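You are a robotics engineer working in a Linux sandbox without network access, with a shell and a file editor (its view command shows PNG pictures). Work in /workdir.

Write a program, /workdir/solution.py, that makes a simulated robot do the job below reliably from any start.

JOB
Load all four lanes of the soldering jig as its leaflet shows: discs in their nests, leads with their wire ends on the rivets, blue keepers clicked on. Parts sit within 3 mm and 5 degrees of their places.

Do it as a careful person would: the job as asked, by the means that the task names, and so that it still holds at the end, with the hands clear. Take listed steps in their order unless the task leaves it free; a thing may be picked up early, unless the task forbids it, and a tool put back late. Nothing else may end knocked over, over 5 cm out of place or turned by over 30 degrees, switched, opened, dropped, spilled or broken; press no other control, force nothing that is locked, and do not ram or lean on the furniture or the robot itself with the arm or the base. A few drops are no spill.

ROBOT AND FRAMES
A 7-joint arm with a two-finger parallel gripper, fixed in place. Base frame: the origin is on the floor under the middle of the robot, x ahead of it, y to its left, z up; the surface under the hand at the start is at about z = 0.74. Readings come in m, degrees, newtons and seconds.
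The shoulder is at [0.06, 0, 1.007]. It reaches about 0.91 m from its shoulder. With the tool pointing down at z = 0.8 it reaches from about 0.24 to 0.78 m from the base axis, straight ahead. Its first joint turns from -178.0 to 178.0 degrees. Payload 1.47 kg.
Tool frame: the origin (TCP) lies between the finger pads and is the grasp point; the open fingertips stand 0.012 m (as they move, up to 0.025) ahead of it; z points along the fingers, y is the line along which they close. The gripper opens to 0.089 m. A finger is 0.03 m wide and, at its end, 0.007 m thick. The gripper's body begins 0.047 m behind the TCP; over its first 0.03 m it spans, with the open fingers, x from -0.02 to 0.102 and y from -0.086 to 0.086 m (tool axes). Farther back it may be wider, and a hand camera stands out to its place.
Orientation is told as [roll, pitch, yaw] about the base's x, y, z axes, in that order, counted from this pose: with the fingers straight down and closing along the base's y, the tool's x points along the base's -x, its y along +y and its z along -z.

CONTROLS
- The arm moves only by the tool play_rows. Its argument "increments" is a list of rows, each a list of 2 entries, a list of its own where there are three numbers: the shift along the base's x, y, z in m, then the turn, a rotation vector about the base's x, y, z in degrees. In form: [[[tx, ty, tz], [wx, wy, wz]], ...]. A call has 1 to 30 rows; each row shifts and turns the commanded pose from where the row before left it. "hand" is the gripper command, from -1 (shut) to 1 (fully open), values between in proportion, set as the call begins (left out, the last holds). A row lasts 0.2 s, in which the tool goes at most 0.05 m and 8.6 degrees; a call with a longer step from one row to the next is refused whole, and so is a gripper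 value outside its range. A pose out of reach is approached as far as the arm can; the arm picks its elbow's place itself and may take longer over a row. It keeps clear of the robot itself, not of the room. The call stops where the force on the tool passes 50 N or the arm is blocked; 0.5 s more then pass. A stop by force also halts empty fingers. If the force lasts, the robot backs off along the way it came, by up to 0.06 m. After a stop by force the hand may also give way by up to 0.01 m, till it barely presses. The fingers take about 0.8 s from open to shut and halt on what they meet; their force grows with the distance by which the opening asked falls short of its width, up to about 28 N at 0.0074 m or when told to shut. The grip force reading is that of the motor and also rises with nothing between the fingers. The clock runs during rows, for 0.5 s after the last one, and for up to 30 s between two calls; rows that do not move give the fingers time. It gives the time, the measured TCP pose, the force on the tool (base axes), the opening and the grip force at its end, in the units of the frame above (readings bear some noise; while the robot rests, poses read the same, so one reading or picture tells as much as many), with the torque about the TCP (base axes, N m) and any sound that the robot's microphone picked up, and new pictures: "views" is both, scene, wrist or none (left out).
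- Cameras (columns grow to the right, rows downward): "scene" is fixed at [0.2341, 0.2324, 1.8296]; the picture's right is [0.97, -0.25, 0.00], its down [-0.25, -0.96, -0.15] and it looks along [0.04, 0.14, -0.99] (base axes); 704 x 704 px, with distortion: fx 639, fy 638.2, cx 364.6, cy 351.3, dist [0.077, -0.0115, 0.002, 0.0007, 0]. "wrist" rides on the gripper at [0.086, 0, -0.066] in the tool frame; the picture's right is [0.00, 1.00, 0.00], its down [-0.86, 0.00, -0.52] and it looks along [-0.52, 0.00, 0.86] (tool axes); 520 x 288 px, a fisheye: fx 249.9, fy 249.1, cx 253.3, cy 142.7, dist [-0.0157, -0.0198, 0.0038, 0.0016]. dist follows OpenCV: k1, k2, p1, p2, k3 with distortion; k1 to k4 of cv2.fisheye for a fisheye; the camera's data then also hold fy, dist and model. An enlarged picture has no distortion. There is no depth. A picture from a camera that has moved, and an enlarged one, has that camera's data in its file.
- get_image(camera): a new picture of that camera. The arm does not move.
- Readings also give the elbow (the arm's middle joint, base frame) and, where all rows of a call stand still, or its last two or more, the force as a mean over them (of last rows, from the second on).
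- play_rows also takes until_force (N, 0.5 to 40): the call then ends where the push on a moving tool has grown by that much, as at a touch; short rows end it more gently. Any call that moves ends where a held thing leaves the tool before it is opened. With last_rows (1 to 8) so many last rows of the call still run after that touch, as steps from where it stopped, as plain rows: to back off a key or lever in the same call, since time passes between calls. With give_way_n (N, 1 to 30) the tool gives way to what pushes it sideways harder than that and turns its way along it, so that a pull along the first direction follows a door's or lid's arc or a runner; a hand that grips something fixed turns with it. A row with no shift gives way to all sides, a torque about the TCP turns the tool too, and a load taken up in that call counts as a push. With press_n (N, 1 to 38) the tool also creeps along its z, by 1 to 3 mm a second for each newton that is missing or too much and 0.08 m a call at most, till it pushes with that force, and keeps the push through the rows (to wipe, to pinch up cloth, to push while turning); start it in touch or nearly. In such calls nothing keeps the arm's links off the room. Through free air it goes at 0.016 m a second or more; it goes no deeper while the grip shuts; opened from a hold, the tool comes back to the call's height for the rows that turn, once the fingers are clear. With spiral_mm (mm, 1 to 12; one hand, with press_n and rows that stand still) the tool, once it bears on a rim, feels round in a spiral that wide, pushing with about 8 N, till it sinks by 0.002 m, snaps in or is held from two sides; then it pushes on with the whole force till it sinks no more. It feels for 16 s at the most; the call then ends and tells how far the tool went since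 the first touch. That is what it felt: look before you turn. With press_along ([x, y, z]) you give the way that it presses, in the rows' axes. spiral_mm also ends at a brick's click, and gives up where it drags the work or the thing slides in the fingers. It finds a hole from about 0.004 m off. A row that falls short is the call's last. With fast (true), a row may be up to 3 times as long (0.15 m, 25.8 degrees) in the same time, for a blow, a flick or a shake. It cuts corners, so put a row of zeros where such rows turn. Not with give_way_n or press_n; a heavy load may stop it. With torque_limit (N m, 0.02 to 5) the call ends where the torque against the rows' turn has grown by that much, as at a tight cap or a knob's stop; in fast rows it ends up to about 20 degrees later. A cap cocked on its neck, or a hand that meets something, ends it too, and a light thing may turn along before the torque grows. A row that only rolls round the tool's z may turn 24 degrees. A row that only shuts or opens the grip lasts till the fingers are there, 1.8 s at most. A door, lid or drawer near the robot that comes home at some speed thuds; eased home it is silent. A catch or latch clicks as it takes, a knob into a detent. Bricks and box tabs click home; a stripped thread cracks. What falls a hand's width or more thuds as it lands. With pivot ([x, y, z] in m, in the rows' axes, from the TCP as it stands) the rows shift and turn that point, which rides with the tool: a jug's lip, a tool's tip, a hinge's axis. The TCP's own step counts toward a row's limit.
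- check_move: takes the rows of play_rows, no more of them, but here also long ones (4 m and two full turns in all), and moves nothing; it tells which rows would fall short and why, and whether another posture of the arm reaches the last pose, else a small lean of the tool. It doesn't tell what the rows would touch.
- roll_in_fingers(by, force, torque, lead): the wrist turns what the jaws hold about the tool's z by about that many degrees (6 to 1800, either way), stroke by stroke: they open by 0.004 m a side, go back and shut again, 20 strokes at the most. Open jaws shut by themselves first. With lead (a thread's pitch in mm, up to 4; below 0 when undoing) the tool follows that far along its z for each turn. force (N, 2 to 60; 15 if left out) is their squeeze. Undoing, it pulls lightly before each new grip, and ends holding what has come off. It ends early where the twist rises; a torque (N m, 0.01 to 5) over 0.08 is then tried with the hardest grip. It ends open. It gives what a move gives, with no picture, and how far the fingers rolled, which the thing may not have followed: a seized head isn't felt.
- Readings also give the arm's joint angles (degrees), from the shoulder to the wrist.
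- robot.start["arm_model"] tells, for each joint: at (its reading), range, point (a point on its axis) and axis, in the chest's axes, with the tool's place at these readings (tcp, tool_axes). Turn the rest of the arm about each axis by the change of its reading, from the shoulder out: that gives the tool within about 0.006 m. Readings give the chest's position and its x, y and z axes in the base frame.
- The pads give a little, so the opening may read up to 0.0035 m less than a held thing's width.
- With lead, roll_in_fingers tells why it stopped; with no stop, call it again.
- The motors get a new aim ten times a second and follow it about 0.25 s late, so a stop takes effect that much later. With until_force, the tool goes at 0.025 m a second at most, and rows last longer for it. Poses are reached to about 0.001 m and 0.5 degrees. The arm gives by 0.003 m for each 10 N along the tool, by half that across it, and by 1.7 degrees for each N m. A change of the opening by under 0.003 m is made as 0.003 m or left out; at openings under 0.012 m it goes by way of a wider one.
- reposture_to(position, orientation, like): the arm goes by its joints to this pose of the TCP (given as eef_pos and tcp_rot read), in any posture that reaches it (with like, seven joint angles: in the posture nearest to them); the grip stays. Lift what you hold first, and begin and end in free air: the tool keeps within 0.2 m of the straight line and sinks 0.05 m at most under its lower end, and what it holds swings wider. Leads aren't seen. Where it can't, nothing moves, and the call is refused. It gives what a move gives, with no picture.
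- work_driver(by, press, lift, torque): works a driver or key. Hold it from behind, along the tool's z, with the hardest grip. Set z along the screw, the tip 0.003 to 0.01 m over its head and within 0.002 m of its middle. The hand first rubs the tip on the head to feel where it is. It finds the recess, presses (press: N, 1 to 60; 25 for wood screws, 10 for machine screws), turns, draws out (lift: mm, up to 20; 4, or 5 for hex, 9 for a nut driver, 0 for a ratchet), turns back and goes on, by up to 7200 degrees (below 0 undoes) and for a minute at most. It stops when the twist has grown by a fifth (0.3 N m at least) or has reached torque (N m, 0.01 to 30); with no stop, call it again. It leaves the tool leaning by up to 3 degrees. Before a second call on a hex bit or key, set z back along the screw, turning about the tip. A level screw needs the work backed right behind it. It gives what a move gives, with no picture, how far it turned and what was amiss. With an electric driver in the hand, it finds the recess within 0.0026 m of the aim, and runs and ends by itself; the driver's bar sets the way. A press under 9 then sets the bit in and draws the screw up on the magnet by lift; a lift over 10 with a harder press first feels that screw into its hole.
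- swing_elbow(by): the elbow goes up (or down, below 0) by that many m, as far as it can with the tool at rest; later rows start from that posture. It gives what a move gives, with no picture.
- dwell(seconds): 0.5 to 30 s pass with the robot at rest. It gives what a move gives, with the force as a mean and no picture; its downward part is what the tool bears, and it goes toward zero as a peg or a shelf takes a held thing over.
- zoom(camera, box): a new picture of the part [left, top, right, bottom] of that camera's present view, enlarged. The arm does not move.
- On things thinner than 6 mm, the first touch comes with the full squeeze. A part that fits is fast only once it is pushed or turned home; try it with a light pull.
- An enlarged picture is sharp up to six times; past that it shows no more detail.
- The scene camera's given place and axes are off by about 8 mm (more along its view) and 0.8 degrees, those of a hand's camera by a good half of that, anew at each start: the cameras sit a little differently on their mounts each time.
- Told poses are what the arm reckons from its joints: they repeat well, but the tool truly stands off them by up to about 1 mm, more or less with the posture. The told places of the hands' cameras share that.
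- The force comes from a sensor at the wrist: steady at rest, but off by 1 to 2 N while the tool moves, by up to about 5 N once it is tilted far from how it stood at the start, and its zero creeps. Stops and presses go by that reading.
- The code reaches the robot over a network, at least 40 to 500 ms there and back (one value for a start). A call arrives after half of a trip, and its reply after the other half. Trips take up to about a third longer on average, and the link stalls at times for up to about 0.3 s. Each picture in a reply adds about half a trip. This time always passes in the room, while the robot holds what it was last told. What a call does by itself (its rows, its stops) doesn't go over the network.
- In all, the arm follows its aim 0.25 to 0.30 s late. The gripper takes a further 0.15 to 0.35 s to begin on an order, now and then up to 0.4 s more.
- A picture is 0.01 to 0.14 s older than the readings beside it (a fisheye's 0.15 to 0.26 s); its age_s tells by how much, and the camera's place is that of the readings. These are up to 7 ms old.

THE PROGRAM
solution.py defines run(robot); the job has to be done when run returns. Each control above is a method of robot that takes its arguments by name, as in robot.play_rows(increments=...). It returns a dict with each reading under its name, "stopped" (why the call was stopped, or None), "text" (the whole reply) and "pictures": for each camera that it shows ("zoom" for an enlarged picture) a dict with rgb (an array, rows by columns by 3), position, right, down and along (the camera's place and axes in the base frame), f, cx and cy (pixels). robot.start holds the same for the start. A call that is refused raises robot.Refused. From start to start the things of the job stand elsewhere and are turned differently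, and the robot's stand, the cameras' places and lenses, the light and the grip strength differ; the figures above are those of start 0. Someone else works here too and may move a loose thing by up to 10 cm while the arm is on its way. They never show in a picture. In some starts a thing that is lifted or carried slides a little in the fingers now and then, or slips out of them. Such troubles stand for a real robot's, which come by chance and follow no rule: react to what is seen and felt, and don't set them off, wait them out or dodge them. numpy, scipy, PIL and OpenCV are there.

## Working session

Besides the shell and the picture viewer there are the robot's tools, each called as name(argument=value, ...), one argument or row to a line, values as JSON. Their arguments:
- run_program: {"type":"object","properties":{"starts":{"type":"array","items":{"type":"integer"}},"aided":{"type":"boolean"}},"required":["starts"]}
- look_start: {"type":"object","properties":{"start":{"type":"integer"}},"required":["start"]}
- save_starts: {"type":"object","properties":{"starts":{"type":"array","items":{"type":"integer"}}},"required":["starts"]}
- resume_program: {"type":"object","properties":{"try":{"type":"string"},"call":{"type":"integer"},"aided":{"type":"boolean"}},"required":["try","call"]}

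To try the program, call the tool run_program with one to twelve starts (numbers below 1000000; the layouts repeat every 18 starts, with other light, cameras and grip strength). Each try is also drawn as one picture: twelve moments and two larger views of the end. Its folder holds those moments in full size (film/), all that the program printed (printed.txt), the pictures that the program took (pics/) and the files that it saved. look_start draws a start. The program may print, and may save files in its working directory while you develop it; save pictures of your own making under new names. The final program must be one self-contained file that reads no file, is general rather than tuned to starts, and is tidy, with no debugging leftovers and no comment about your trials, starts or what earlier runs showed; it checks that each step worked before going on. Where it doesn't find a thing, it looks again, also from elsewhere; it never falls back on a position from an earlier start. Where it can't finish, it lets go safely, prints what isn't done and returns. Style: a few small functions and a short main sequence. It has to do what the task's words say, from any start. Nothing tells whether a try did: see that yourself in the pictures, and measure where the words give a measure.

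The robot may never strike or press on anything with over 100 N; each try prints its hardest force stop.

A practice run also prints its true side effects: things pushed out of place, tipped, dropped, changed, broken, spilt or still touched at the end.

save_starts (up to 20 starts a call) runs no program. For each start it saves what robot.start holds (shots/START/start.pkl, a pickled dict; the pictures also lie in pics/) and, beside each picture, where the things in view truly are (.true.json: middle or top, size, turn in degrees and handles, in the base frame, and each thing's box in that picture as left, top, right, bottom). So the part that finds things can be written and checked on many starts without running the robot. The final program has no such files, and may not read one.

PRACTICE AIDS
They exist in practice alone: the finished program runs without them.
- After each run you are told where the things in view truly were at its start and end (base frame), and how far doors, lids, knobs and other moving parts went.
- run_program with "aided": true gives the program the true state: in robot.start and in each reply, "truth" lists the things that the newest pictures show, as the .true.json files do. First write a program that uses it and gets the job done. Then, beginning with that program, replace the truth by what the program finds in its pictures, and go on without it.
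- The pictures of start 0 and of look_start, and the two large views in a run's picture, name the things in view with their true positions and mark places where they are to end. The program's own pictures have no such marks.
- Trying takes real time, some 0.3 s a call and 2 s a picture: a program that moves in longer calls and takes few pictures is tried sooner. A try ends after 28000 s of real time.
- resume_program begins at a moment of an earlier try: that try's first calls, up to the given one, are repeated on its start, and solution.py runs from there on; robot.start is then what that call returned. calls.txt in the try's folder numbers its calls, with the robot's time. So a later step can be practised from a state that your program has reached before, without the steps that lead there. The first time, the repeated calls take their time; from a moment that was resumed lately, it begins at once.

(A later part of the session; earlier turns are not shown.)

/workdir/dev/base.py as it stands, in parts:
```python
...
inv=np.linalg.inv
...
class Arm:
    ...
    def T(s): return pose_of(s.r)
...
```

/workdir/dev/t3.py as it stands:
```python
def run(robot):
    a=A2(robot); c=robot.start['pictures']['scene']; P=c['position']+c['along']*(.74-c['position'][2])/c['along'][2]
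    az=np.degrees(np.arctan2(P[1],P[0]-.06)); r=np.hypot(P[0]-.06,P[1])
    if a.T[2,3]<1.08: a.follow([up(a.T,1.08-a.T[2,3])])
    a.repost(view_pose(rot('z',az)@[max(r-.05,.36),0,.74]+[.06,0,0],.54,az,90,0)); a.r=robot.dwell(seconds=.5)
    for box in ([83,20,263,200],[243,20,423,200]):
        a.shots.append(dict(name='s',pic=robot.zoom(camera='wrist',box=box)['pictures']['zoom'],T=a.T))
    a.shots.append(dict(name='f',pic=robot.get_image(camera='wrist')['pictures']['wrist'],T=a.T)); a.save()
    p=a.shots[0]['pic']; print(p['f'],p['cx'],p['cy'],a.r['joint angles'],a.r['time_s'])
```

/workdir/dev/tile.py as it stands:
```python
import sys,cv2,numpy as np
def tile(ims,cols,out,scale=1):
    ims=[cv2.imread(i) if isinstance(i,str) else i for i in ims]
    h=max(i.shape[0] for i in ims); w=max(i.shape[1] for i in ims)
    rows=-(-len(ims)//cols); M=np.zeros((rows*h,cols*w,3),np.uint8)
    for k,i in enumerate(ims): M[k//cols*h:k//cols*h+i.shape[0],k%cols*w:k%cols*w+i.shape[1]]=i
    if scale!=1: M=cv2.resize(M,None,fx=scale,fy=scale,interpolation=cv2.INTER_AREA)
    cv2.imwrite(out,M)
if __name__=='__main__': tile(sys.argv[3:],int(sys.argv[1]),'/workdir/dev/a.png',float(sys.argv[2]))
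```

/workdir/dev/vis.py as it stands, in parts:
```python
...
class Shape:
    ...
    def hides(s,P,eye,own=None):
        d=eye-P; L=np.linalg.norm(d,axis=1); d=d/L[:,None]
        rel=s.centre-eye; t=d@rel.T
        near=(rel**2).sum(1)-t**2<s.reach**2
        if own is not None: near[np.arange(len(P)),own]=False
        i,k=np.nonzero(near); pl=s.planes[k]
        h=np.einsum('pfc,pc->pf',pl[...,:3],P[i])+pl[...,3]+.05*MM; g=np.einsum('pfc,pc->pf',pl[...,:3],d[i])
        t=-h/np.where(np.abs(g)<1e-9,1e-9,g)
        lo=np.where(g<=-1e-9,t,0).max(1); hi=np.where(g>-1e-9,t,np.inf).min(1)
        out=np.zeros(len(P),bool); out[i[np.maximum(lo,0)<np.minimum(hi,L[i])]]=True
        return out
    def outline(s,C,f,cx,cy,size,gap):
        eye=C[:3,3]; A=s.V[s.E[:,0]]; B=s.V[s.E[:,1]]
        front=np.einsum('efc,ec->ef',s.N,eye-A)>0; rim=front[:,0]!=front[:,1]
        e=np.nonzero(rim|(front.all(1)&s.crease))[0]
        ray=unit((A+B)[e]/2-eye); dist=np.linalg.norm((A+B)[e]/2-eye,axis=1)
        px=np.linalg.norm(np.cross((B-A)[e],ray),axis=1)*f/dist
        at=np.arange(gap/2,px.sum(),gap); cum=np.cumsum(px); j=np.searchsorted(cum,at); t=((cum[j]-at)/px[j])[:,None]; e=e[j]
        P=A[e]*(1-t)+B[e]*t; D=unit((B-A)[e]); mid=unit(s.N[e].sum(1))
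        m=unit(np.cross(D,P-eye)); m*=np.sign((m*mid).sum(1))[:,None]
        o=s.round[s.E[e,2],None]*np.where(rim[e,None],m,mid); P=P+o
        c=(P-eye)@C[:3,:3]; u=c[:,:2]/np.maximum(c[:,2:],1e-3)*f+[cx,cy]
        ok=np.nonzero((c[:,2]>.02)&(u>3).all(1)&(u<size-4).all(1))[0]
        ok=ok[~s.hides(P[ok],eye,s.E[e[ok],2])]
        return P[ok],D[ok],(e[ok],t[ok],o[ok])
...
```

View /workdir/dev/a.png

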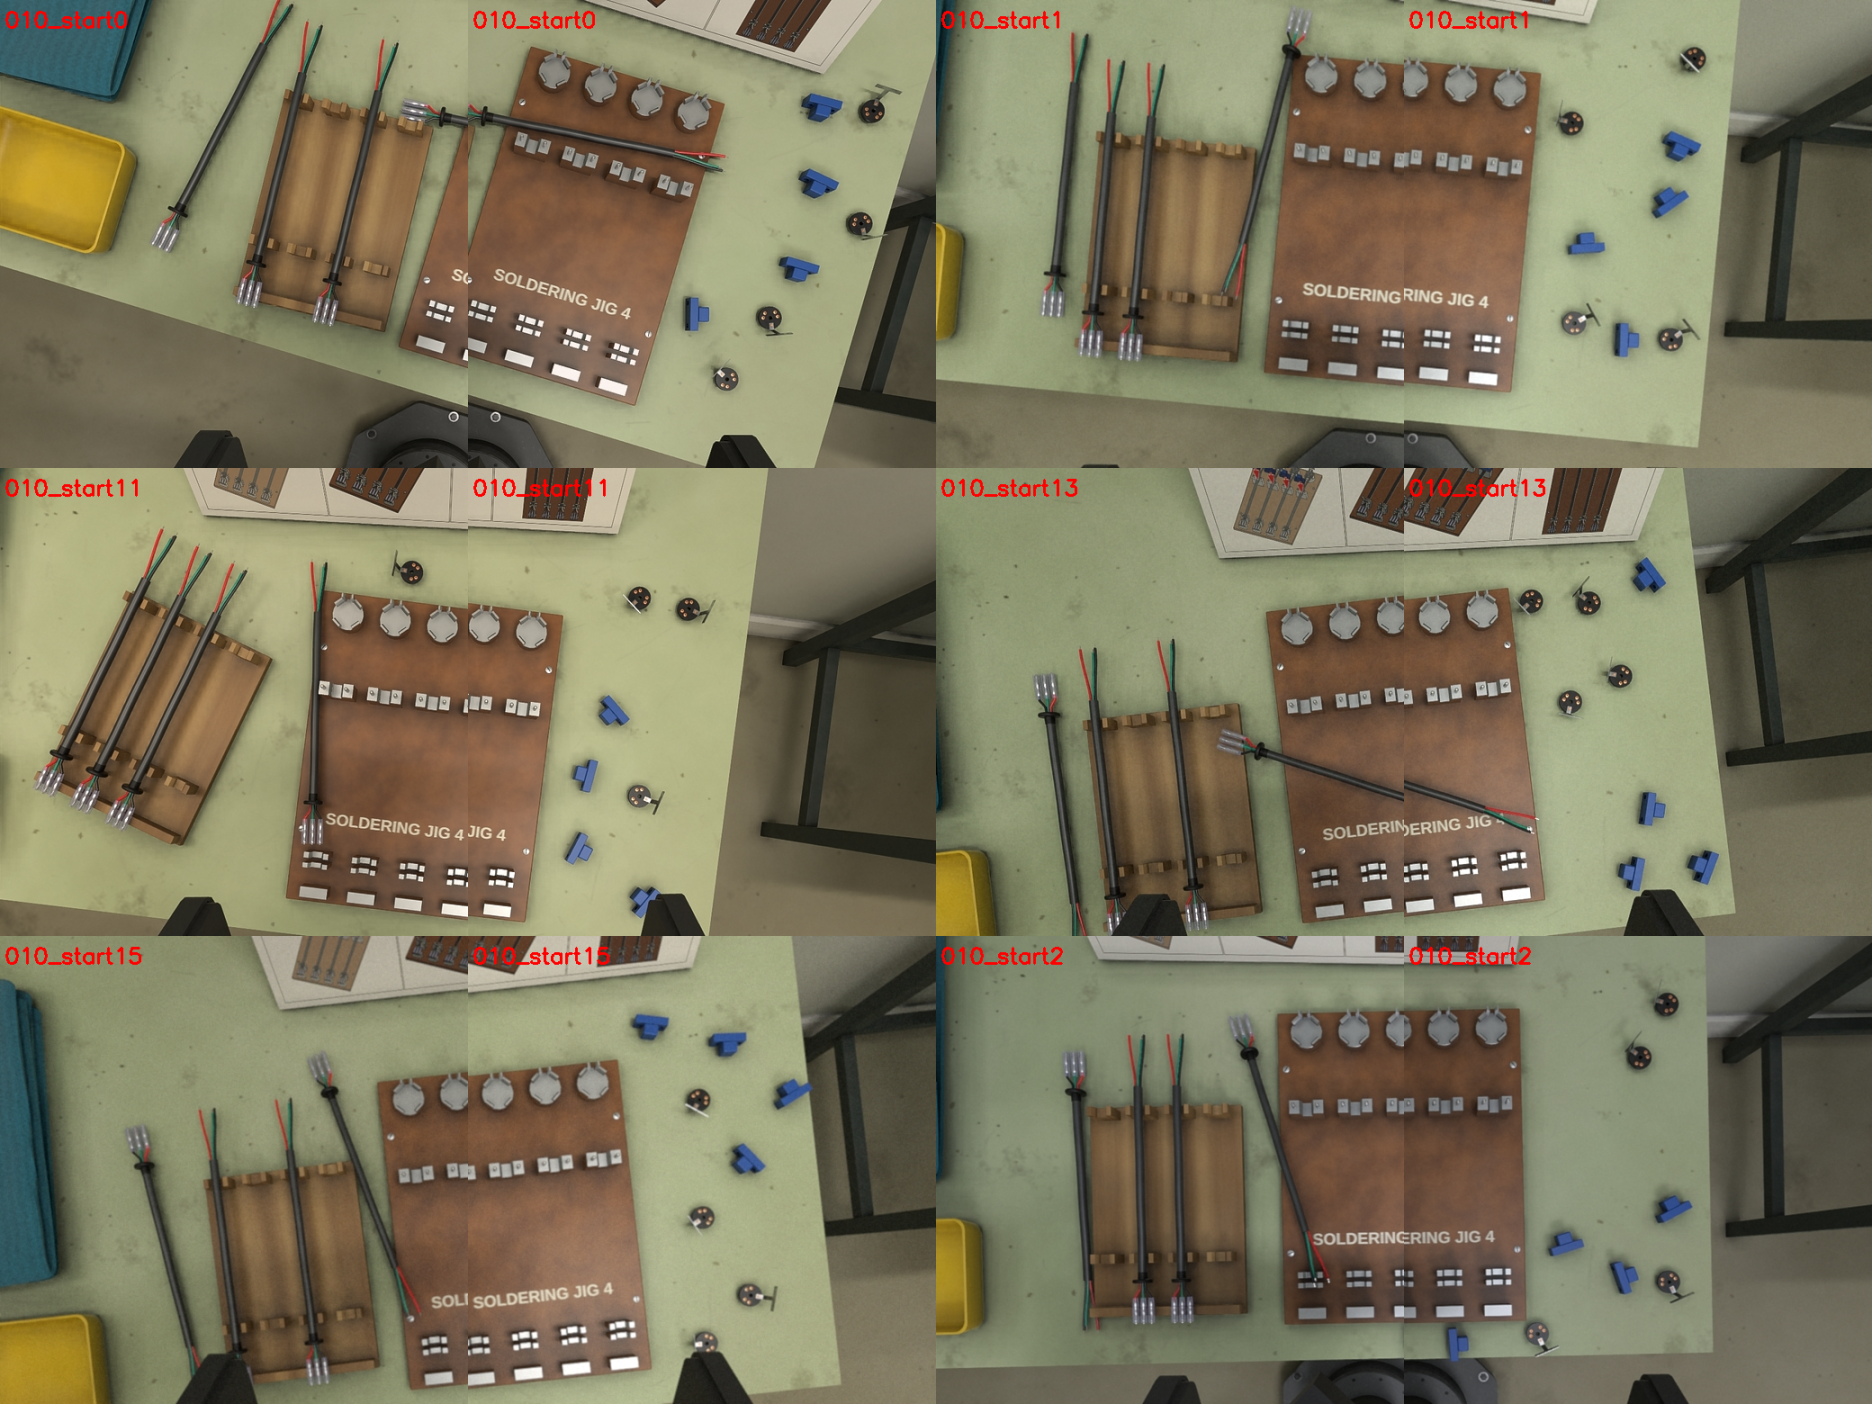

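View /workdir/dev/b.png

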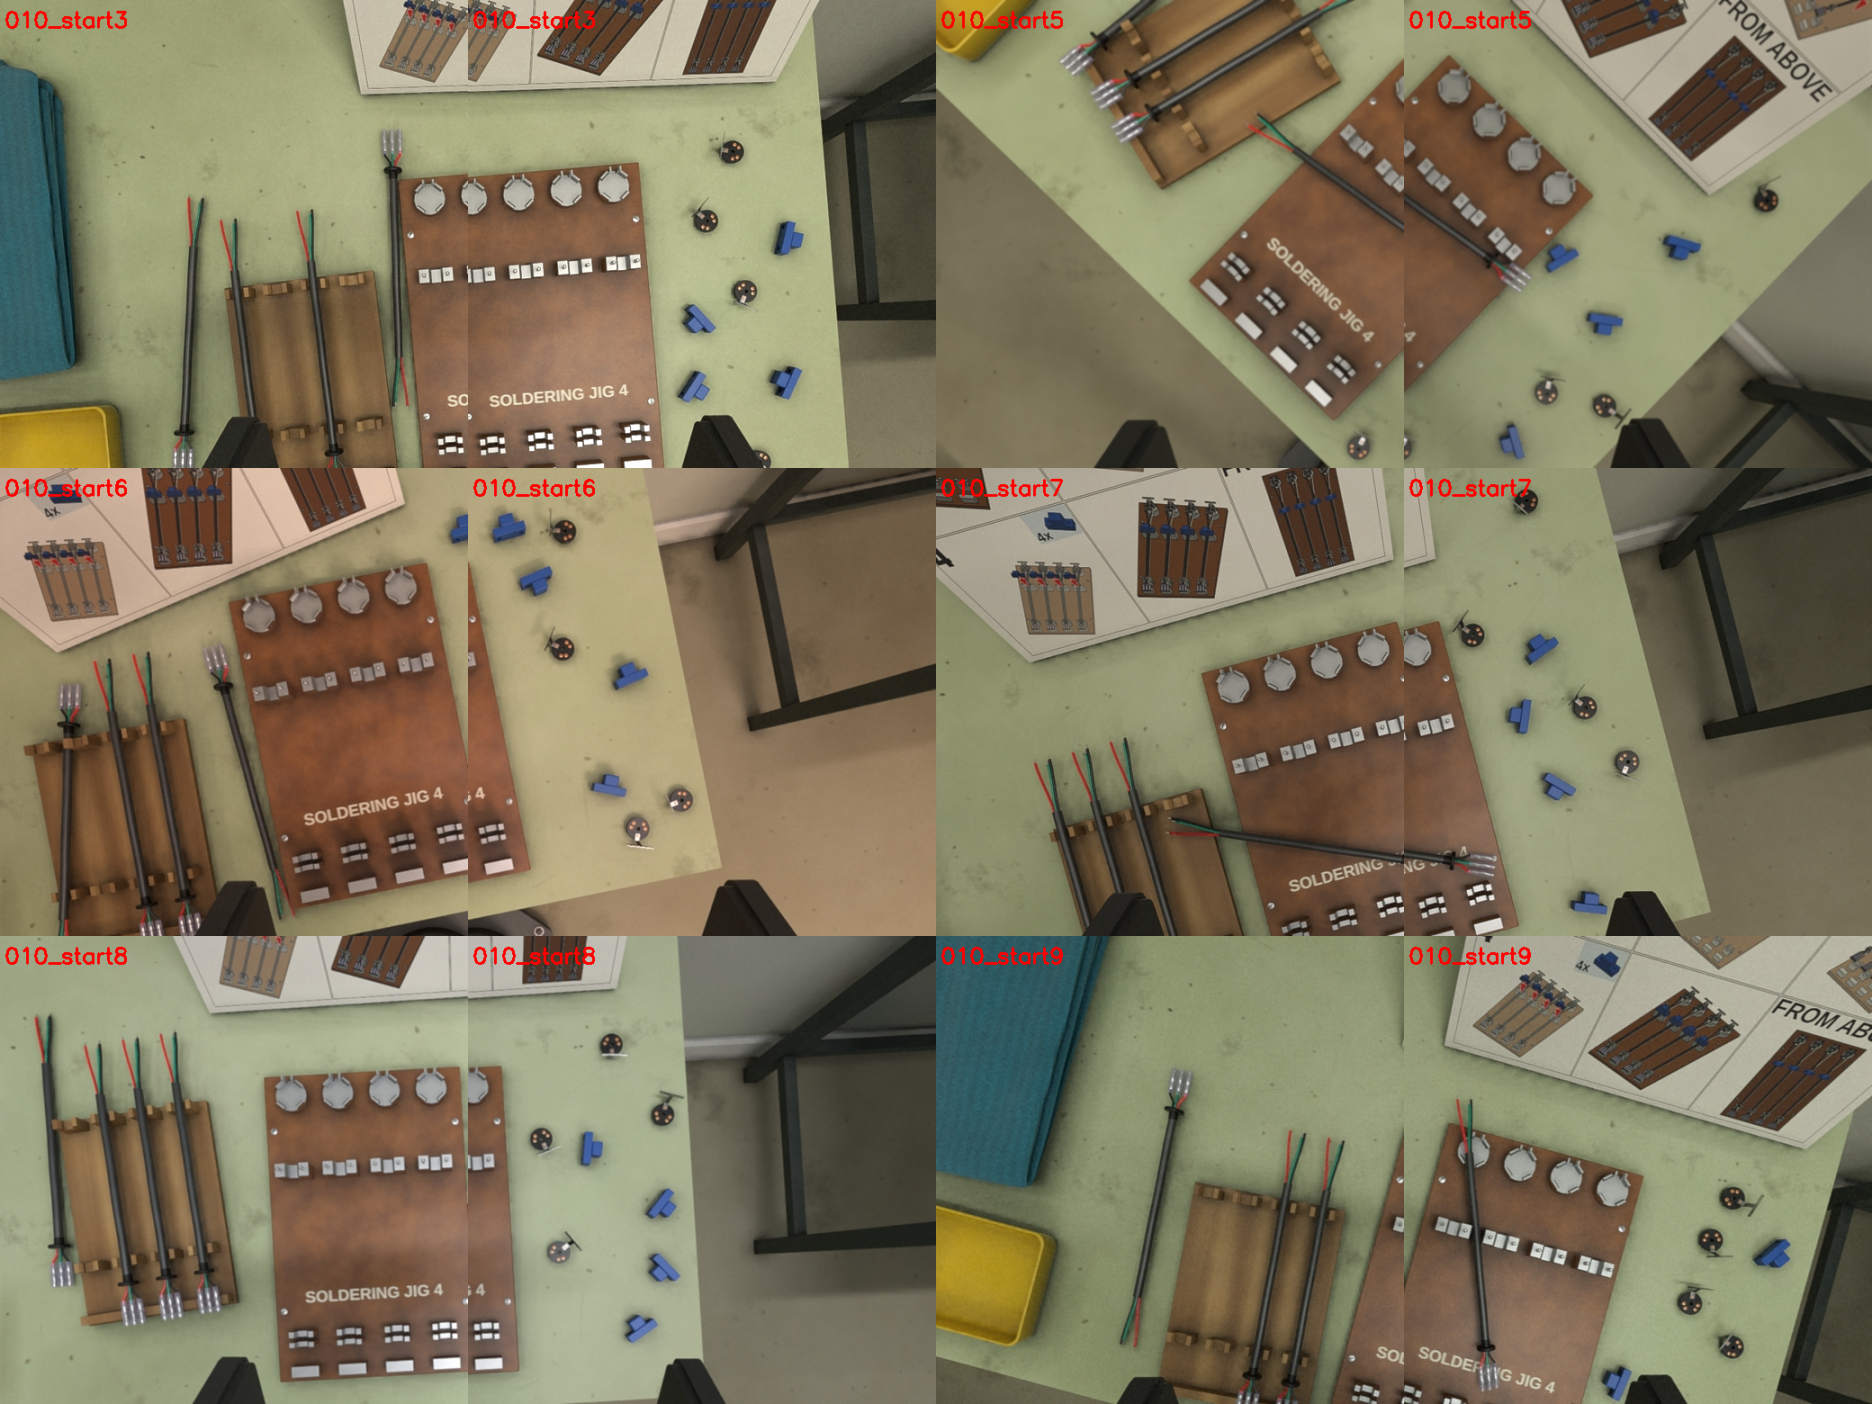

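```bash
mkdir -p /workdir/src && cd /workdir
cat > src/1_geometry.py <<'EOF'
"""Load the four lanes of the soldering jig: first the discs, then the leads, then the keepers.

Lengths are in millimetres, angles in degrees, and poses are 4x4 matrices in the base frame.
Everything is found with the wrist camera by fitting solid models of the things to its pictures.
"""
from dataclasses import dataclass
from functools import cached_property, lru_cache
from itertools import product

import cv2
import numpy as np
from numpy.linalg import inv, norm
from scipy.spatial import ConvexHull
from scipy.spatial.transform import Rotation


class Trouble(Exception):
    """A step did not work out."""


# ---------------------------------------------------------------- geometry

def frame(axes, origin):
    pose = np.eye(4)
    pose[:3, :3], pose[:3, 3] = axes, origin
    return pose


def shift(x=0.0, y=0.0, z=0.0):
    return frame(np.eye(3), (x, y, z))


def screw(turn_vector, origin=(0, 0, 0)):
    return frame(Rotation.from_rotvec(turn_vector, degrees=True).as_matrix(), origin)


def turn(axis, angle):
    return screw(np.eye(3)["xyz".index(axis)] * angle)


def turn_vector(pose):
    return Rotation.from_matrix(pose[:3, :3]).as_rotvec(degrees=True)


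def place(pose, points):
    """The points carried by a pose, or by each of a stack of poses."""
    moved = np.asarray(points) @ np.swapaxes(pose[..., :3, :3], -1, -2)
    return moved + (pose[:3, 3] if pose.ndim == 2 else pose[..., None, :3, 3])


def unit(vectors):
    return vectors / np.maximum(norm(vectors, axis=-1, keepdims=True), 1e-9)


def bearing(vector):
    return np.degrees(np.arctan2(vector[1], vector[0]))


def wrap(angle):
    return (angle + 180) % 360 - 180


def tilt(pose):
    """The angle between a pose's z axis and the vertical."""
    return np.degrees(np.arccos(np.clip(pose[2, 2], -1, 1)))


def upright_turn(pose):
    """The shortest turn that brings a pose's z axis to the vertical."""
    return unit(np.cross(pose[:3, 2], (0, 0, 1)) + 1e-6 * pose[:3, 0]) * tilt(pose)


def spread_out(reach, step):
    """Evenly spaced values from -reach to reach, the small ones first."""
    return sorted(np.arange(-(reach // step), reach // step + 1) * step, key=abs)


def box(xs, ys, zs):
    return np.array(list(product(xs, ys, zs)), float)


def drum(x, y, rings, sides=20):
    """An upright solid of revolution through (radius, height) rings."""
    angles = np.arange(sides) * 2 * np.pi / sides
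    return np.array([(x + r * np.cos(a), y + r * np.sin(a), z) for r, z in rings for a in angles])


def rod(start, end, radius, sides=8):
    along = np.subtract(end, start)
    across = unit(np.cross((0, 0, 1), along))
    pose = frame(np.c_[across, np.cross(unit(along), across), unit(along)], start)
    return place(pose, drum(0, 0, [(radius, 0), (radius, norm(along))], sides))


def mirrored(*solids):
    return [points * (1, side, 1) for points in solids for side in (1, -1)]


class Shape:
    """A union of convex solids, given as (tint, list of point sets) groups."""

    def __init__(self, *groups, grain=2.0):
        self.grain = grain
        self.hulls = [ConvexHull(points) for _, solids in groups for points in solids]
        self.tints = np.array([tint for tint, solids in groups for _ in solids], np.float32)
        self.corners = np.vstack([hull.points for hull in self.hulls])
        self.middle = (self.corners.min(0) + self.corners.max(0)) / 2
        self.centres = np.array([(hull.min_bound + hull.max_bound) / 2 for hull in self.hulls])
        self.radii = np.array([norm(hull.max_bound - hull.min_bound) / 2 for hull in self.hulls])
        planes = [np.unique(hull.equations.round(5), axis=0) for hull in self.hulls]
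        self.planes = np.array([np.resize(p, (max(map(len, planes)), 4)) for p in planes])
        edges = [(k, hull.points[np.delete(hull.simplices[a], i)], hull.equations[[a, b], :3])
                 for k, hull in enumerate(self.hulls) for (a, i), b in np.ndenumerate(hull.neighbors)
                 if a < b and hull.equations[a, :3] @ hull.equations[b, :3] < 0.9999]
        self.owners, self.ends, self.faces = map(np.array, zip(*edges))
        self.sharp = (self.faces[:, 0] * self.faces[:, 1]).sum(1) < 0.8

    @cached_property
    def cloud(self):
        """Points all over the surface, about one grain apart."""
        patches = []
        for a, b, c in np.vstack([hull.points[hull.simplices] for hull in self.hulls]):
            u, v = np.meshgrid(*(np.linspace(0, 1, int(1.5 * norm(p - a) / self.grain) + 2) for p in (b, c)))
            patches.append((a + u[..., None] * (b - a) + v[..., None] * (c - a))[u + v <= 1])
        points = np.vstack(patches)
        _, first = np.unique(np.round(points / self.grain) @ (1e8, 1e4, 1), return_index=True)
        return np.vstack([self.corners, points[first]])

    def hides(self, points, eye, owners=None):
        """Which of the points are out of the eye's sight, the solids they lie on aside."""
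        rays, offsets = unit(eye - points), self.centres - eye
        near = (offsets ** 2).sum(1) - (rays @ offsets.T) ** 2 < self.radii ** 2
        if owners is not None:
            near[np.arange(len(points)), owners] = False
        which, solid = np.nonzero(near)
        planes = self.planes[solid]
        height = np.einsum("pfc,pc->pf", planes[..., :3], points[which]) + planes[..., 3] + 0.05
        climb = np.einsum("pfc,pc->pf", planes[..., :3], rays[which])
        crossing = -height / np.where(abs(climb) < 1e-9, 1e-9, climb)
        enter = np.where(climb <= -1e-9, crossing, 0).max(1, initial=0)
        leave = np.where(climb > -1e-9, crossing, np.inf).min(1, initial=np.inf)
        blocked = enter < np.minimum(leave, norm(eye - points[which], axis=1))
        return np.isin(np.arange(len(points)), which[blocked])

    def outline(self, eye, spacing):
        """Points on the edges that face the eye, `spacing` radians apart: (points, outward, owners, on rim)."""
        facing = np.einsum("efc,ec->ef", self.faces, eye - self.ends[:, 0]) > 0
        rim = facing[:, 0] != facing[:, 1]
        edges = np.flatnonzero(rim | facing.all(1) & self.sharp)
        across = np.cross(unit(self.ends[edges, 0] - eye), unit(self.ends[edges, 1] - eye))
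        lengths = norm(across, axis=1)
        marks = np.arange(spacing / 2, lengths.sum(), spacing)
        index = np.searchsorted(lengths.cumsum(), marks)
        share = ((lengths.cumsum()[index] - marks) / lengths[index])[:, None]
        edges, across = edges[index], unit(across[index])
        points = self.ends[edges, 0] * share + self.ends[edges, 1] * (1 - share)
        outward = across * np.where((across * self.faces[edges].sum(1)).sum(1) < 0, -1, 1)[:, None]
        return points, outward, self.owners[edges], rim[edges]


EOF
cat > src/2_things.py <<'EOF'
# ---------------------------------------------------------------- the things

# A tint tells how a solid stands out from what is around it, in log brightness, redness and blueness.
PLAIN, BLACK, BLUE, RED = (0, 0, 0), (-2, 0, 0.5), (0, -0.7, 1.4), (0, 2, 0)
BROWN, COPPER, STEEL = (0, 3, 0), (2, 2, 0), (0, -1.5, 3)

LANES = (78, 26, -26, -78)
REST_SLOTS = (63, 21, -21, -63)
PLATE_TOP = 10


def notch(xs, inner, outer, floor, top, bevel=(2.5, 3.55)):
    """Two bevelled cheeks and the floor between them."""
    cheek = np.vstack([box(xs, (inner, outer), (8, top - bevel[1])), box(xs, (inner + bevel[0], outer), (top,))])
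    return mirrored(cheek) + [box(xs, (-inner, inner), (8, floor))]


def jig_shape():
    """Origin on the table under the middle of the saddles, x towards the nests."""
    guide = np.vstack([box((13.2, 16.9), (-5, 5), (22, 26.4)), box((14.8, 16.9), (-5, 5), (28,))])
    lane = [drum(85, 0, [(17, 10), (17, 22)]), box((-227, -215), (-15, 15), (10, 26.5)),
            *(place(shift(85) @ turn("z", angle), guide) for angle in (42, -42, 138, -138)),
            *notch((98.6, 102.8), 2.85, 6.25, 22, 34.8, (1.7, 2.35)), *notch((-7, 7), 5.05, 18, 25.5, 35),
            *notch((-182.2, -176), 5.4, 13, 25.4, 34), *notch((-192.8, -187.7), 5.4, 13, 25.4, 34),
            *mirrored(drum(0, 12.5, [(2, 35), (2, 43.9), (1, 45)], 12))]
    return Shape((BROWN, [box((-234.5, 112.6), (-111.8, 111.8), (0.2, PLATE_TOP - 0.2))]),
                 (STEEL, [points + (0, y, 0) for y in LANES for points in lane]))


def rest_shape():
    """Origin on the table under the middle, x towards the wire ends of the leads that it holds."""
    slot = notch((102, 112), 5.6, 13, 21.4, 28) + notch((-58, -48), 5.6, 13, 21.4, 28)
    return Shape((BROWN, [box((-117.5, 117.5), (-85, 85), (0, 8))]),
                 (PLAIN, [box((-115, -105), (-82, 82), (8, 22.6))] + [p + (0, y, 0) for y in REST_SLOTS for p in slot]))


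def disc_shape():
    """Origin in the middle of the underside, x towards the T."""
    stem = shift(13.6, 0, 6.4) @ turn("y", 20.4)
    return Shape((BLACK, [drum(0, 0, [(12.8, 3), (12.8, 6)]), drum(0, 0, [(9, 0), (9, 3)])]),
                 (COPPER, mirrored(*(drum(x, y, [(1.85, 6), (1.85, 6.6)], 8) for x, y in ((-0.8, 8), (-5.7, 5.6))))),
                 ((1, 0, 0), [box((5.7, 13.6), (-2.35, 2.35), (6, 6.76))]),
                 ((0, 0, 3), [place(stem, box((-0.38, 0.38), (-2.35, 2.35), (0, 12.2))),
                              place(stem, box((-0.38, 0.38), (-14, 14), (12.2, 15.5)))]))


def lead_shape():
    """Origin in the grommet, x towards the wire ends, the red wire at +y."""
    def wire(*points):
        return [rod(a, b, 1.35) for a, b in zip(points, points[1:])]

    red = wire((210, 1.8, 0), (238, 5.2, 0), (256, 7.5, 0), (266.3, 8, 0))
    red += wire((0, 2.7, 0), (-8, 2.7, 0), (-17.8, 8.55, 0))
    green = wire((210, 0.4, 1.6), (238, -2.9, 0), (261.4, -5.8, 0)) + wire((0, 0, 0), (-17.8, 0, 0))
    grommet = place(turn("y", 90), drum(0, 0, [(8.9, -2.25), (10.1, -0.9), (10.1, 0.9), (8.9, 2.25)]))
    return Shape((BLACK, [rod((10, 0, 0), (210.4, 0, 0), 4.5, 16), rod((0, 0, 0), (10, 0, 0), 4.9, 16), grommet]),
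                 (RED, red), ((-1, -1, 0), green + [points * (1, -1, 1) for points in red]),
                 ((0, 0, 3), [rod((-17.8, y, 0), (-44.9, y, 0), 3.2, 12) for y in (-8.55, 0, 8.55)]))


def keeper_shape():
    """Origin in the middle of the underside, z towards the knob, the holes along y."""
    return Shape((BLUE, [box((-6.9, 6.9), (-17.9, 17.9), (0.1, 8.9)), box((-6.75, 6.75), (-7.8, 7.8), (8.9, 20.8))]),
                 (PLAIN, mirrored(drum(0, 12.5, [(2.4, 0), (2.4, 9)], 12))))


def fingertip(opening):
    """How far the fingertips stand ahead of the TCP."""
    return np.sqrt(55 ** 2 - (opening / 2 - 9) ** 2) - 30


@lru_cache(maxsize=None)
def fingers(opening):
    half, tip = opening / 2, fingertip(opening)
    links = np.vstack([box((-15, 15), (half + 2, half + 17), (tip - 37,)),
                       box((-18, 18), (5, 56 + 0.35 * opening), (-50,))])
    return Shape((PLAIN, mirrored(box((-15, 15), (half, half + 7), (tip - 40, tip)), links,
                                  box((-7.5, 7.5), (half + 7, half + 13), (tip - 40, tip - 12)))), grain=4)


# The gripper's body, the box on its back, the camera and the wrist, all a little oversize.
HAND = Shape((PLAIN, [box((-39, 39), (-56, 56), (-150, -45)), box((-60, -33), (-30, 30), (-132, -84)),
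                      box((39, 115), (-25, 25), (-115, -53)), drum(0, 0, [(52, -150), (52, -300)], 12)]), grain=10)
JIG, REST = jig_shape(), rest_shape()
# The leaflet is a tent; its origin is the middle of its front foot, x away from the reader.
LEAFLET = Shape((PLAIN, [np.vstack([box((0, 193), (-210, 210), (0,)), box((96,), (-210, 210), (265,))])]), grain=3)


EOF
python3 - <<'EOF'
import pickle,glob,cv2,numpy as np
for f in sorted(glob.glob('/workdir/runs/010*/shots.pkl')):
    S=pickle.load(open(f,'rb')); out=[]
    for s in S[:2]:
        im=cv2.GaussianBlur(s['pic']['rgb'].astype('f4'),(0,0),1.5); l=np.log(im+4); a=(l[...,0]-l[...,1]); b=(l[...,2]-l[...,1])
        H,xa,xb=np.histogram2d(a.ravel(),b.ravel(),bins=100,range=[[-1,1],[-1,1]]); H=cv2.GaussianBlur(H,(0,0),1); i,j=np.unravel_index(H.argmax(),H.shape)
        m=(abs(a-xa[i]-.01)<.04)&(abs(b-xb[j]-.01)<.06)
        out.append('%.3f %.3f sd %.3f %.3f L %.0f n %.2f'%(a[m].mean(),b[m].mean(),a[m].std(),b[m].std(),np.median(im[m][:,1]),m.mean()))
    print(f.split('/')[-2],*out,sep=' | ')
EOF
```

```text
010_start0 | -0.022 -0.270 sd 0.008 0.019 L 154 n 0.36 | -0.021 -0.249 sd 0.007 0.013 L 170 n 0.48
010_start1 | -0.053 -0.249 sd 0.009 0.018 L 159 n 0.45 | -0.052 -0.230 sd 0.010 0.014 L 180 n 0.44
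010_start11 | 0.001 -0.302 sd 0.008 0.017 L 168 n 0.48 | -0.006 -0.279 sd 0.008 0.013 L 180 n 0.43
010_start13 | -0.052 -0.264 sd 0.009 0.015 L 148 n 0.53 | -0.049 -0.240 sd 0.010 0.015 L 171 n 0.38
010_start15 | -0.032 -0.268 sd 0.009 0.017 L 143 n 0.52 | -0.030 -0.247 sd 0.009 0.014 L 173 n 0.44
010_start2 | -0.063 -0.212 sd 0.010 0.017 L 133 n 0.47 | -0.055 -0.187 sd 0.009 0.014 L 146 n 0.40
010_start3 | -0.025 -0.294 sd 0.009 0.016 L 161 n 0.56 | -0.022 -0.272 sd 0.009 0.015 L 181 n 0.38
010_start5 | 0.070 -0.252 sd 0.006 0.011 L 111 n 0.33 | -0.025 -0.268 sd 0.007 0.013 L 156 n 0.45
010_start6 | 0.074 -0.298 sd 0.010 0.020 L 135 n 0.28 | 0.174 -0.261 sd 0.009 0.016 L 114 n 0.47
010_start7 | -0.021 -0.278 sd 0.007 0.014 L 143 n 0.36 | -0.024 -0.251 sd 0.009 0.015 L 155 n 0.42
010_start8 | -0.048 -0.211 sd 0.008 0.017 L 166 n 0.45 | -0.047 -0.182 sd 0.010 0.014 L 176 n 0.39
010_start9 | -0.058 -0.280 sd 0.008 0.018 L 146 n 0.54 | -0.058 -0.260 sd 0.008 0.015 L 159 n 0.35
```

```bash
cd /workdir && cat > src/3_vision.py <<'EOF'
# ---------------------------------------------------------------- fitting models to pictures

def camera_pose(picture):
    axes = Rotation.from_matrix(np.c_[picture["right"], picture["down"], picture["along"]]).as_matrix()
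    return frame(axes, 1000 * np.array(picture["position"]))


def sample(image, pixels):
    return cv2.remap(image, pixels.astype(np.float32), None, cv2.INTER_LINEAR, borderMode=cv2.BORDER_REPLICATE)


class View:
    """An enlarged wrist picture, with the poses of the camera and of the fingers that stand in it."""

    def __init__(self, picture, tool, mount, opening):
        self.tool, self.camera = tool, tool @ mount
        self.focal, self.centre = picture["f"], np.array([picture["cx"], picture["cy"]])
        self.covers = [(fingers(round(opening)), tool)]
        rgb = cv2.GaussianBlur(picture["rgb"].astype(np.float32), (0, 0), 1.0)
        red, green, blue = cv2.split(np.log(rgb + 6))
        self.colour = cv2.merge([(red + green + blue) / 3, red - green, blue - green])
        self.tone = np.sqrt(rgb / 255)

    @property
    def eye(self):
        return self.camera[:3, 3]

    def project(self, points):
        local = (points - self.eye) @ self.camera[:3, :3]
        return local[..., :2] / np.maximum(local[..., 2:], 1) * self.focal + self.centre

    def shows(self, points):
        pixels = self.project(points)
        shown = ((pixels > 3) & (pixels < len(self.tone) - 4)).all(1)
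        for shape, pose in self.covers:
            shown[shown] = ~shape.hides(place(inv(pose), points[shown]), place(inv(pose), self.eye))
        return shown

    def outline(self, shape, pose, count):
        """About `count` points on the shape's edges at most, those in sight: (points, outward, tints)."""
        eye = place(inv(pose), self.eye)
        span = min(norm(np.ptp(shape.corners, axis=0)) / norm(eye - shape.middle), len(self.tone) / self.focal)
        points, outward, owners, rim = shape.outline(eye, 8 * span / count)
        keep = self.shows(place(pose, points))
        keep[keep] = ~shape.hides(points[keep], eye, owners[keep])
        return place(pose, points[keep]), outward[keep] @ pose[:3, :3].T, (shape.tints[owners] * rim[:, None])[keep]

    def contrast(self, shape, poses, margin):
        """How well the colours step across the shape's outline, for each of a stack of like poses."""
        points, outward, tints = self.outline(shape, poses[0], 300)
        points, outward, tints = (values[tints.any(1)] for values in (points, outward, tints))
        if len(points) == 0:
            return np.zeros(len(poses))
        step = self.project(points + margin * outward) - self.project(points)
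        pixels = self.project(place(poses @ inv(poses[0]), points))
        change = sample(self.colour, pixels - step) - sample(self.colour, pixels + step)
        return np.clip(np.einsum("npc,pc->np", change, tints), -0.5, 1).sum(1)

    def edges(self, points, outward, reach):
        """For each point the way out to the likeliest edge within `reach`, its strength, and pixels per mm."""
        pixels = self.project(points)
        step = self.project(points + outward) - pixels
        scale = norm(step, axis=1)
        width = int(np.clip(reach * np.median(scale), 2, 25))
        offsets = np.arange(-width - 2, width + 3)
        profile = sample(self.tone, pixels[:, None] + offsets[:, None] * unit(step)[:, None])
        slope = norm(profile[:, 2:] - profile[:, :-2], axis=2)
        trio, offsets = np.stack([slope[:, :-2], slope[:, 1:-1], slope[:, 2:]]), offsets[2:-2]
        merit = (trio.argmax(0) == 1) * np.sqrt(trio[1]) * np.exp(-1.5 * (offsets / width) ** 2)
        before, peak, after = trio[:, np.arange(len(points)), merit.argmax(1)]
        fraction = np.clip(0.5 * (before - after) / np.minimum(before - 2 * peak + after, -1e-6), -0.5, 0.5)
        strength = np.clip((peak - 0.02) / 0.06, 0, 1) * merit.any(1)
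        return (offsets[merit.argmax(1)] + fraction) / scale, strength, scale


def nudges(x=(0,), y=(0,), z=(0,)):
    return np.array([shift(*offset) for offset in product(x, y, z)])


def search(shape, views, families, margin=1.3):
    """The pose that explains the views' colours best, out of several stacks of like poses."""
    scores = [sum(view.contrast(shape, poses, margin) for view in views) for poses in families]
    best = np.argmax([score.max() for score in scores])
    return families[best][scores[best].argmax()]


def refine(shape, views, guess, doubt, reaches=(2.5, 2, 1.5, 1, 0.7, 0.7)):
    """Pull the shape's edges onto those in the views; gives the pose and the share of edges that were met.

    `doubt` tells how far off the guess may be: three turns and three shifts, in an upright frame headed like it.
    """
    level = shift(*place(guess, shape.middle)) @ turn("z", bearing(guess[:3, 0]))
    change, pose, prior = np.zeros(6), guess, np.diag(1 / np.square(doubt))
    for reach in reaches:
        found = []
        for view in views:
            points, outward, _ = view.outline(shape, pose, 600)
            if len(points) > 10:
                lever, normal = place(inv(level), points), outward @ level[:3, :3]
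                found.append((np.c_[np.radians(np.cross(lever, normal)), normal], *view.edges(points, outward, reach)))
        if not found:
            return guess, 0.0
        slopes, misses, strength, scale = map(np.concatenate, zip(*found))
        step = np.zeros(6)
        for _ in range(5):
            left = (misses - slopes @ step) / np.maximum(reach / 3, 0.6 / scale)
            weights = strength / (1 + left ** 2) ** 1.5 * np.minimum(scale, 5) ** 2 * 200 / len(misses)
            step = np.linalg.solve(slopes.T * weights @ slopes + prior, slopes.T * weights @ misses - prior @ change)
        change += step
        pose = level @ screw(change[:3], change[3:]) @ inv(level) @ guess
    return pose, float(np.mean((abs(left) < 1.5) & (strength > 0.2)))


# ---------------------------------------------------------------- the table from above

class Chart:
    """Views of the table laid flat, as layers of brightness and of kinds of colour."""
    CELL, SIZE = 2, 600

    def __init__(self, views, origin):
        self.origin = origin
        steps = (np.arange(self.SIZE) - self.SIZE // 2) * self.CELL
        self.points = place(origin, np.dstack([*np.meshgrid(steps, steps), np.zeros((self.SIZE, self.SIZE))]))
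        colour, self.seen = np.zeros((self.SIZE, self.SIZE, 3), np.float32), np.zeros((self.SIZE, self.SIZE), bool)
        for view in views:
            fresh = view.shows(self.points.reshape(-1, 3)).reshape(self.seen.shape) & ~self.seen
            colour[fresh] = sample(view.colour, view.project(self.points))[fresh]
            self.seen |= fresh
        central = colour[self.seen & (norm(self.points - origin[:3, 3], axis=2) < 260)]
        counts, reds, blues = np.histogram2d(*central[:, 1:].T, bins=100, range=[(-1, 1), (-1, 1)])
        row, column = np.unravel_index(cv2.GaussianBlur(counts, (0, 0), 1).argmax(), counts.shape)
        light, red, blue = cv2.split(colour - np.float32([central[:, 0].mean(), reds[row] + 0.01, blues[column] + 0.01]))
        layers = dict(light=light, red=np.clip(red, 0, 1), table=(abs(red) < 0.055) & (abs(blue) < 0.09),
                      brown=(red > 0.2) & (blue > -0.6), grey=(blue > 0.09) & (abs(red - 0.05) < 0.15),
                      blue=(blue > 0.45) & (blue + red > 0.1) & (red < 0))
        self.layers = {name: np.float32(layer * self.seen) for name, layer in layers.items()}

    def cells(self, points):
        return np.int32(np.round(place(inv(self.origin), points)[..., :2] / self.CELL) + self.SIZE // 2)

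    def erase(self, shape, pose, eye, grow=0):
        """Blank out what a thing covers as seen from the eye."""
        rays = place(pose, shape.corners) - eye
        outline = cv2.convexHull(self.cells(eye + rays * (self.origin[2, 3] - eye[2]) / np.minimum(rays[:, 2:], -1)))
        for layer in self.layers.values():
            cv2.fillConvexPoly(layer, outline, 0)

    def find(self, template, step, count=1, least=0.0, length=0):
        """The best places of a template, as (score, pose); it is a function of the layers' means over rectangles."""
        middle, size = (self.SIZE // 2,) * 2, (self.SIZE,) * 2
        best, angles = np.full(size, -9, np.float32), np.zeros(size)
        for angle in range(0, 360, step):
            warp = cv2.getRotationMatrix2D(middle, angle, 1)
            turned = lru_cache(lambda name: cv2.warpAffine(self.layers[name], warp, size))

            def mean(name, x, y, long, wide):
                blurred = cv2.blur(turned(name), (long // self.CELL | 1, wide // self.CELL | 1))
                return np.roll(blurred, (-round(y / self.CELL), -round(x / self.CELL)), (0, 1))

            score = cv2.warpAffine(template(mean), warp, size, flags=cv2.INTER_LINEAR | cv2.WARP_INVERSE_MAP)
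            angles[score > best] = angle
            best = np.maximum(best, score)
        found = []
        while len(found) < count and best.max() > least:
            cell = np.unravel_index(best.argmax(), size)
            pose = frame(self.origin[:3, :3], self.points[cell]) @ turn("z", angles[cell])
            found.append((float(best[cell]), pose))
            ends = self.cells(place(pose, [(-length, 0, 0), (length, 0, 0)]))
            cv2.line(best, *map(tuple, ends.tolist()), -9, 24 // self.CELL)
        return found


def plate_score(mean, x, long, wide):
    """A brown rectangle with no brown just outside it."""
    outside = sum(mean("brown", x + side * (long + 10) / 2, 0, 8, wide) + mean("brown", x, side * (wide + 10) / 2, long, 8)
                  for side in (1, -1))
    return mean("brown", x, 0, long, wide) - outside / 8


def jig_score(mean):
    steel = mean("grey", 87, 0, 24, 180) + mean("grey", 0, 0, 12, 190) + mean("grey", -221, 0, 10, 180)
    return plate_score(mean, -61, 347, 224) + steel / 3


def rest_score(mean):
    return plate_score(mean, 0, 235, 170)


def leaflet_score(mean):
    ends = mean("table", 8, 235, 12, 30) + mean("table", 8, -235, 12, 30)
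    return np.minimum(mean("grey", 7, 0, 10, 420), mean("table", -9, 0, 10, 420) + 0.2) + ends / 6


def lead_score(mean):
    """A dark line with red at its far end, about the middle of the sheath."""
    sides = np.minimum(mean("light", 0, 10, 190, 4), mean("light", 0, -10, 190, 4))
    return np.minimum(sides - mean("light", 0, 0, 190, 4), 2 * mean("grey", 0, 0, 190, 4))


def disc_score(mean):
    sides = [mean("light", x, y, 6, 6) for x, y in ((19, 0), (-19, 0), (0, 19), (0, -19))]
    return np.minimum(np.min(sides, axis=0) - mean("light", 0, 0, 14, 14), 1 - 3 * mean("blue", 0, 0, 14, 14))


def keeper_score(mean):
    return mean("blue", 0, 0, 18, 18) - 0.5 * mean("blue", 0, 0, 60, 60)


EOF
cat > dev/lib.py <<'EOF'
import glob,pickle,json,sys,time,re
sys.path.insert(0,'/workdir/dev')
from tile import tile
exec(''.join(open(f).read() for f in sorted(glob.glob('/workdir/src/[1-9]_*.py'))))
np.set_printoptions(precision=2,suppress=True,linewidth=170)
def draw(view,rgb,things,count=900):
    im=(255*(rgb[:,:,::-1]/255.)**.8).astype('uint8').copy()
    for shape,pose,col in things:
        P,_,_=view.outline(shape,pose,count)
        for u in view.project(P): im[int(round(u[1])),int(round(u[0]))]=col
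    return im
EOF
cat > dev/v1.py <<'EOF'
exec(open('/workdir/dev/lib.py').read())
ims=[]
for f in sorted(glob.glob('/workdir/runs/010*/shots.pkl')):
    S=pickle.load(open(f,'rb'))[:2]; views=[]
    for s in S:
        T=s['T'].copy(); T[:3,3]*=1000; views.append(View(s['pic'],T,inv(T)@camera_pose(s['pic']),89))
    v=views[0]; t0=time.time()
    origin=shift(v.eye[0],v.eye[1],750)@turn('z',bearing(v.eye-[60,0,0]))@shift(90)
    c=Chart(views,origin); im=np.dstack([c.layers['blue']*255+c.layers['grey']*120,c.layers['table']*120+c.layers['grey']*120,c.layers['brown']*200+c.layers['grey']*120]).clip(0,255).astype('uint8').copy()
    t1=time.time(); out=[]
    jig=c.find(jig_score,3); lf=c.find(leaflet_score,3); t2=time.time()
    c.erase(LEAFLET,lf[0][1]@shift(z=-10),v.eye)
    leads=c.find(lead_score,2,7,0.05,200); t3=time.time(); discs=c.find(disc_score,45,7,.1); keepers=c.find(keeper_score,360,6,.1)
    c.erase(JIG,jig[0][1]@shift(z=-10),v.eye); rest=c.find(rest_score,3)
    for name,F,L in (('J',jig,100),('F',lf,50),('R',rest,100),('L',leads,100),('D',discs,8),('K',keepers,8)):
        out.append(name+' '+' '.join('%.2f'%s for s,_ in F))
        for k,(s,p) in enumerate(F):
            a,b=c.cells(place(p,[(-L*(name=='L'),0,0),(L,0,0)])).tolist(); col=(255,255,255) if k<4 else (0,255,255); cv2.line(im,a,b,col,1); cv2.putText(im,name+str(k),a,0,.4,col,1)
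    print(f.split('/')[-2],*out,'t %.1f %.1f %.1f %.1f'%(t1-t0,t2-t1,t3-t2,time.time()-t3),sep=' | '); ims.append(im[:,150:450])
tile(ims,6,'/workdir/dev/a.png')
EOF
python3 dev/v1.py
```

```text
010_start0 | J 1.25 | F 0.83 | R 0.82 | L 0.60 0.37 0.37 0.36 0.35 0.29 0.26 | D 1.00 0.99 0.90 0.88 0.84 0.81 0.80 | K 0.92 0.91 0.90 0.89 0.70 0.67 | t 0.2 2.5 1.4 0.9
010_start1 | J 1.16 | F 0.82 | R 0.77 | L 0.69 0.43 0.39 0.35 0.33 0.30 0.24 | D 1.00 0.91 0.91 0.87 0.85 0.81 0.79 | K 0.91 0.91 0.90 0.89 0.65 0.60 | t 0.1 1.9 1.0 0.7
010_start11 | J 1.36 | F 1.32 | R 0.77 | L 0.51 0.50 0.42 0.39 0.30 0.27 0.26 | D 1.00 0.92 0.91 0.78 0.76 0.75 0.74 | K 0.87 0.86 0.83 0.82 0.50 0.50 | t 0.1 1.7 1.0 0.7
010_start13 | J 1.29 | F 1.32 | R 0.75 | L 0.68 0.41 0.39 0.37 0.32 0.29 0.29 | D 0.98 0.93 0.89 0.87 0.83 0.83 0.82 | K 0.92 0.91 0.91 0.89 0.75 0.68 | t 0.1 1.7 1.0 0.7
010_start15 | J 1.40 | F 1.33 | R 0.81 | L 0.63 0.53 0.35 0.32 0.31 0.30 0.26 | D 1.00 0.92 0.88 0.82 0.80 0.77 0.77 | K 0.92 0.91 0.90 0.88 0.67 0.62 | t 0.1 1.7 1.0 0.7
010_start2 | J 1.36 | F 1.31 | R 0.82 | L 0.52 0.44 0.38 0.34 0.32 0.30 0.24 | D 1.00 0.99 0.94 0.93 0.93 0.91 0.86 | K 0.91 0.90 0.89 0.88 0.63 0.54 | t 0.1 1.7 1.0 0.7
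010_start3 | J 1.27 | F 1.30 | R 0.71 | L 0.60 0.32 0.32 0.31 0.30 0.29 0.28 | D 0.98 0.93 0.90 0.89 0.85 0.85 0.82 | K 0.91 0.89 0.89 0.86 0.70 0.57 | t 0.1 1.8 1.0 0.7
010_start5 | J 1.31 | F 0.90 | R 0.72 | L 0.33 0.32 0.32 0.29 0.28 0.21 0.21 | D 0.92 0.92 0.69 0.68 0.63 0.63 0.62 | K 0.92 0.92 0.88 0.87 0.62 0.52 | t 0.1 1.8 1.0 0.7
010_start6 | J 1.30 | F 1.30 | R 0.73 | L 0.58 0.50 0.49 0.38 0.36 0.35 0.32 | D 1.00 1.00 0.99 0.97 0.94 0.89 0.88 | K 0.91 0.91 0.89 0.89 0.68 0.62 | t 0.1 1.8 1.0 0.7
010_start7 | J 1.22 | F 1.32 | R 0.41 | L 0.48 0.39 0.36 0.33 0.31 0.31 0.26 | D 1.00 0.99 0.98 0.93 0.82 0.81 0.76 | K 0.91 0.89 0.88 0.86 0.53 0.51 | t 0.1 1.8 1.1 0.8
010_start8 | J 1.44 | F 1.28 | R 0.73 | L 0.67 0.39 0.39 0.39 0.35 0.31 0.27 | D 0.92 0.92 0.81 0.76 0.74 0.73 0.70 | K 0.89 0.86 0.85 0.84 0.53 0.49 | t 0.1 2.1 1.1 0.7
010_start9 | J 1.13 | F 1.29 | R 0.79 | L 0.58 0.40 0.32 0.26 0.26 0.24 0.22 | D 1.00 0.94 0.94 0.93 0.80 0.73 0.68 | K 0.92 0.90 0.64 0.62 0.60 0.47 | t 0.1 1.8 1.6 1.1
```

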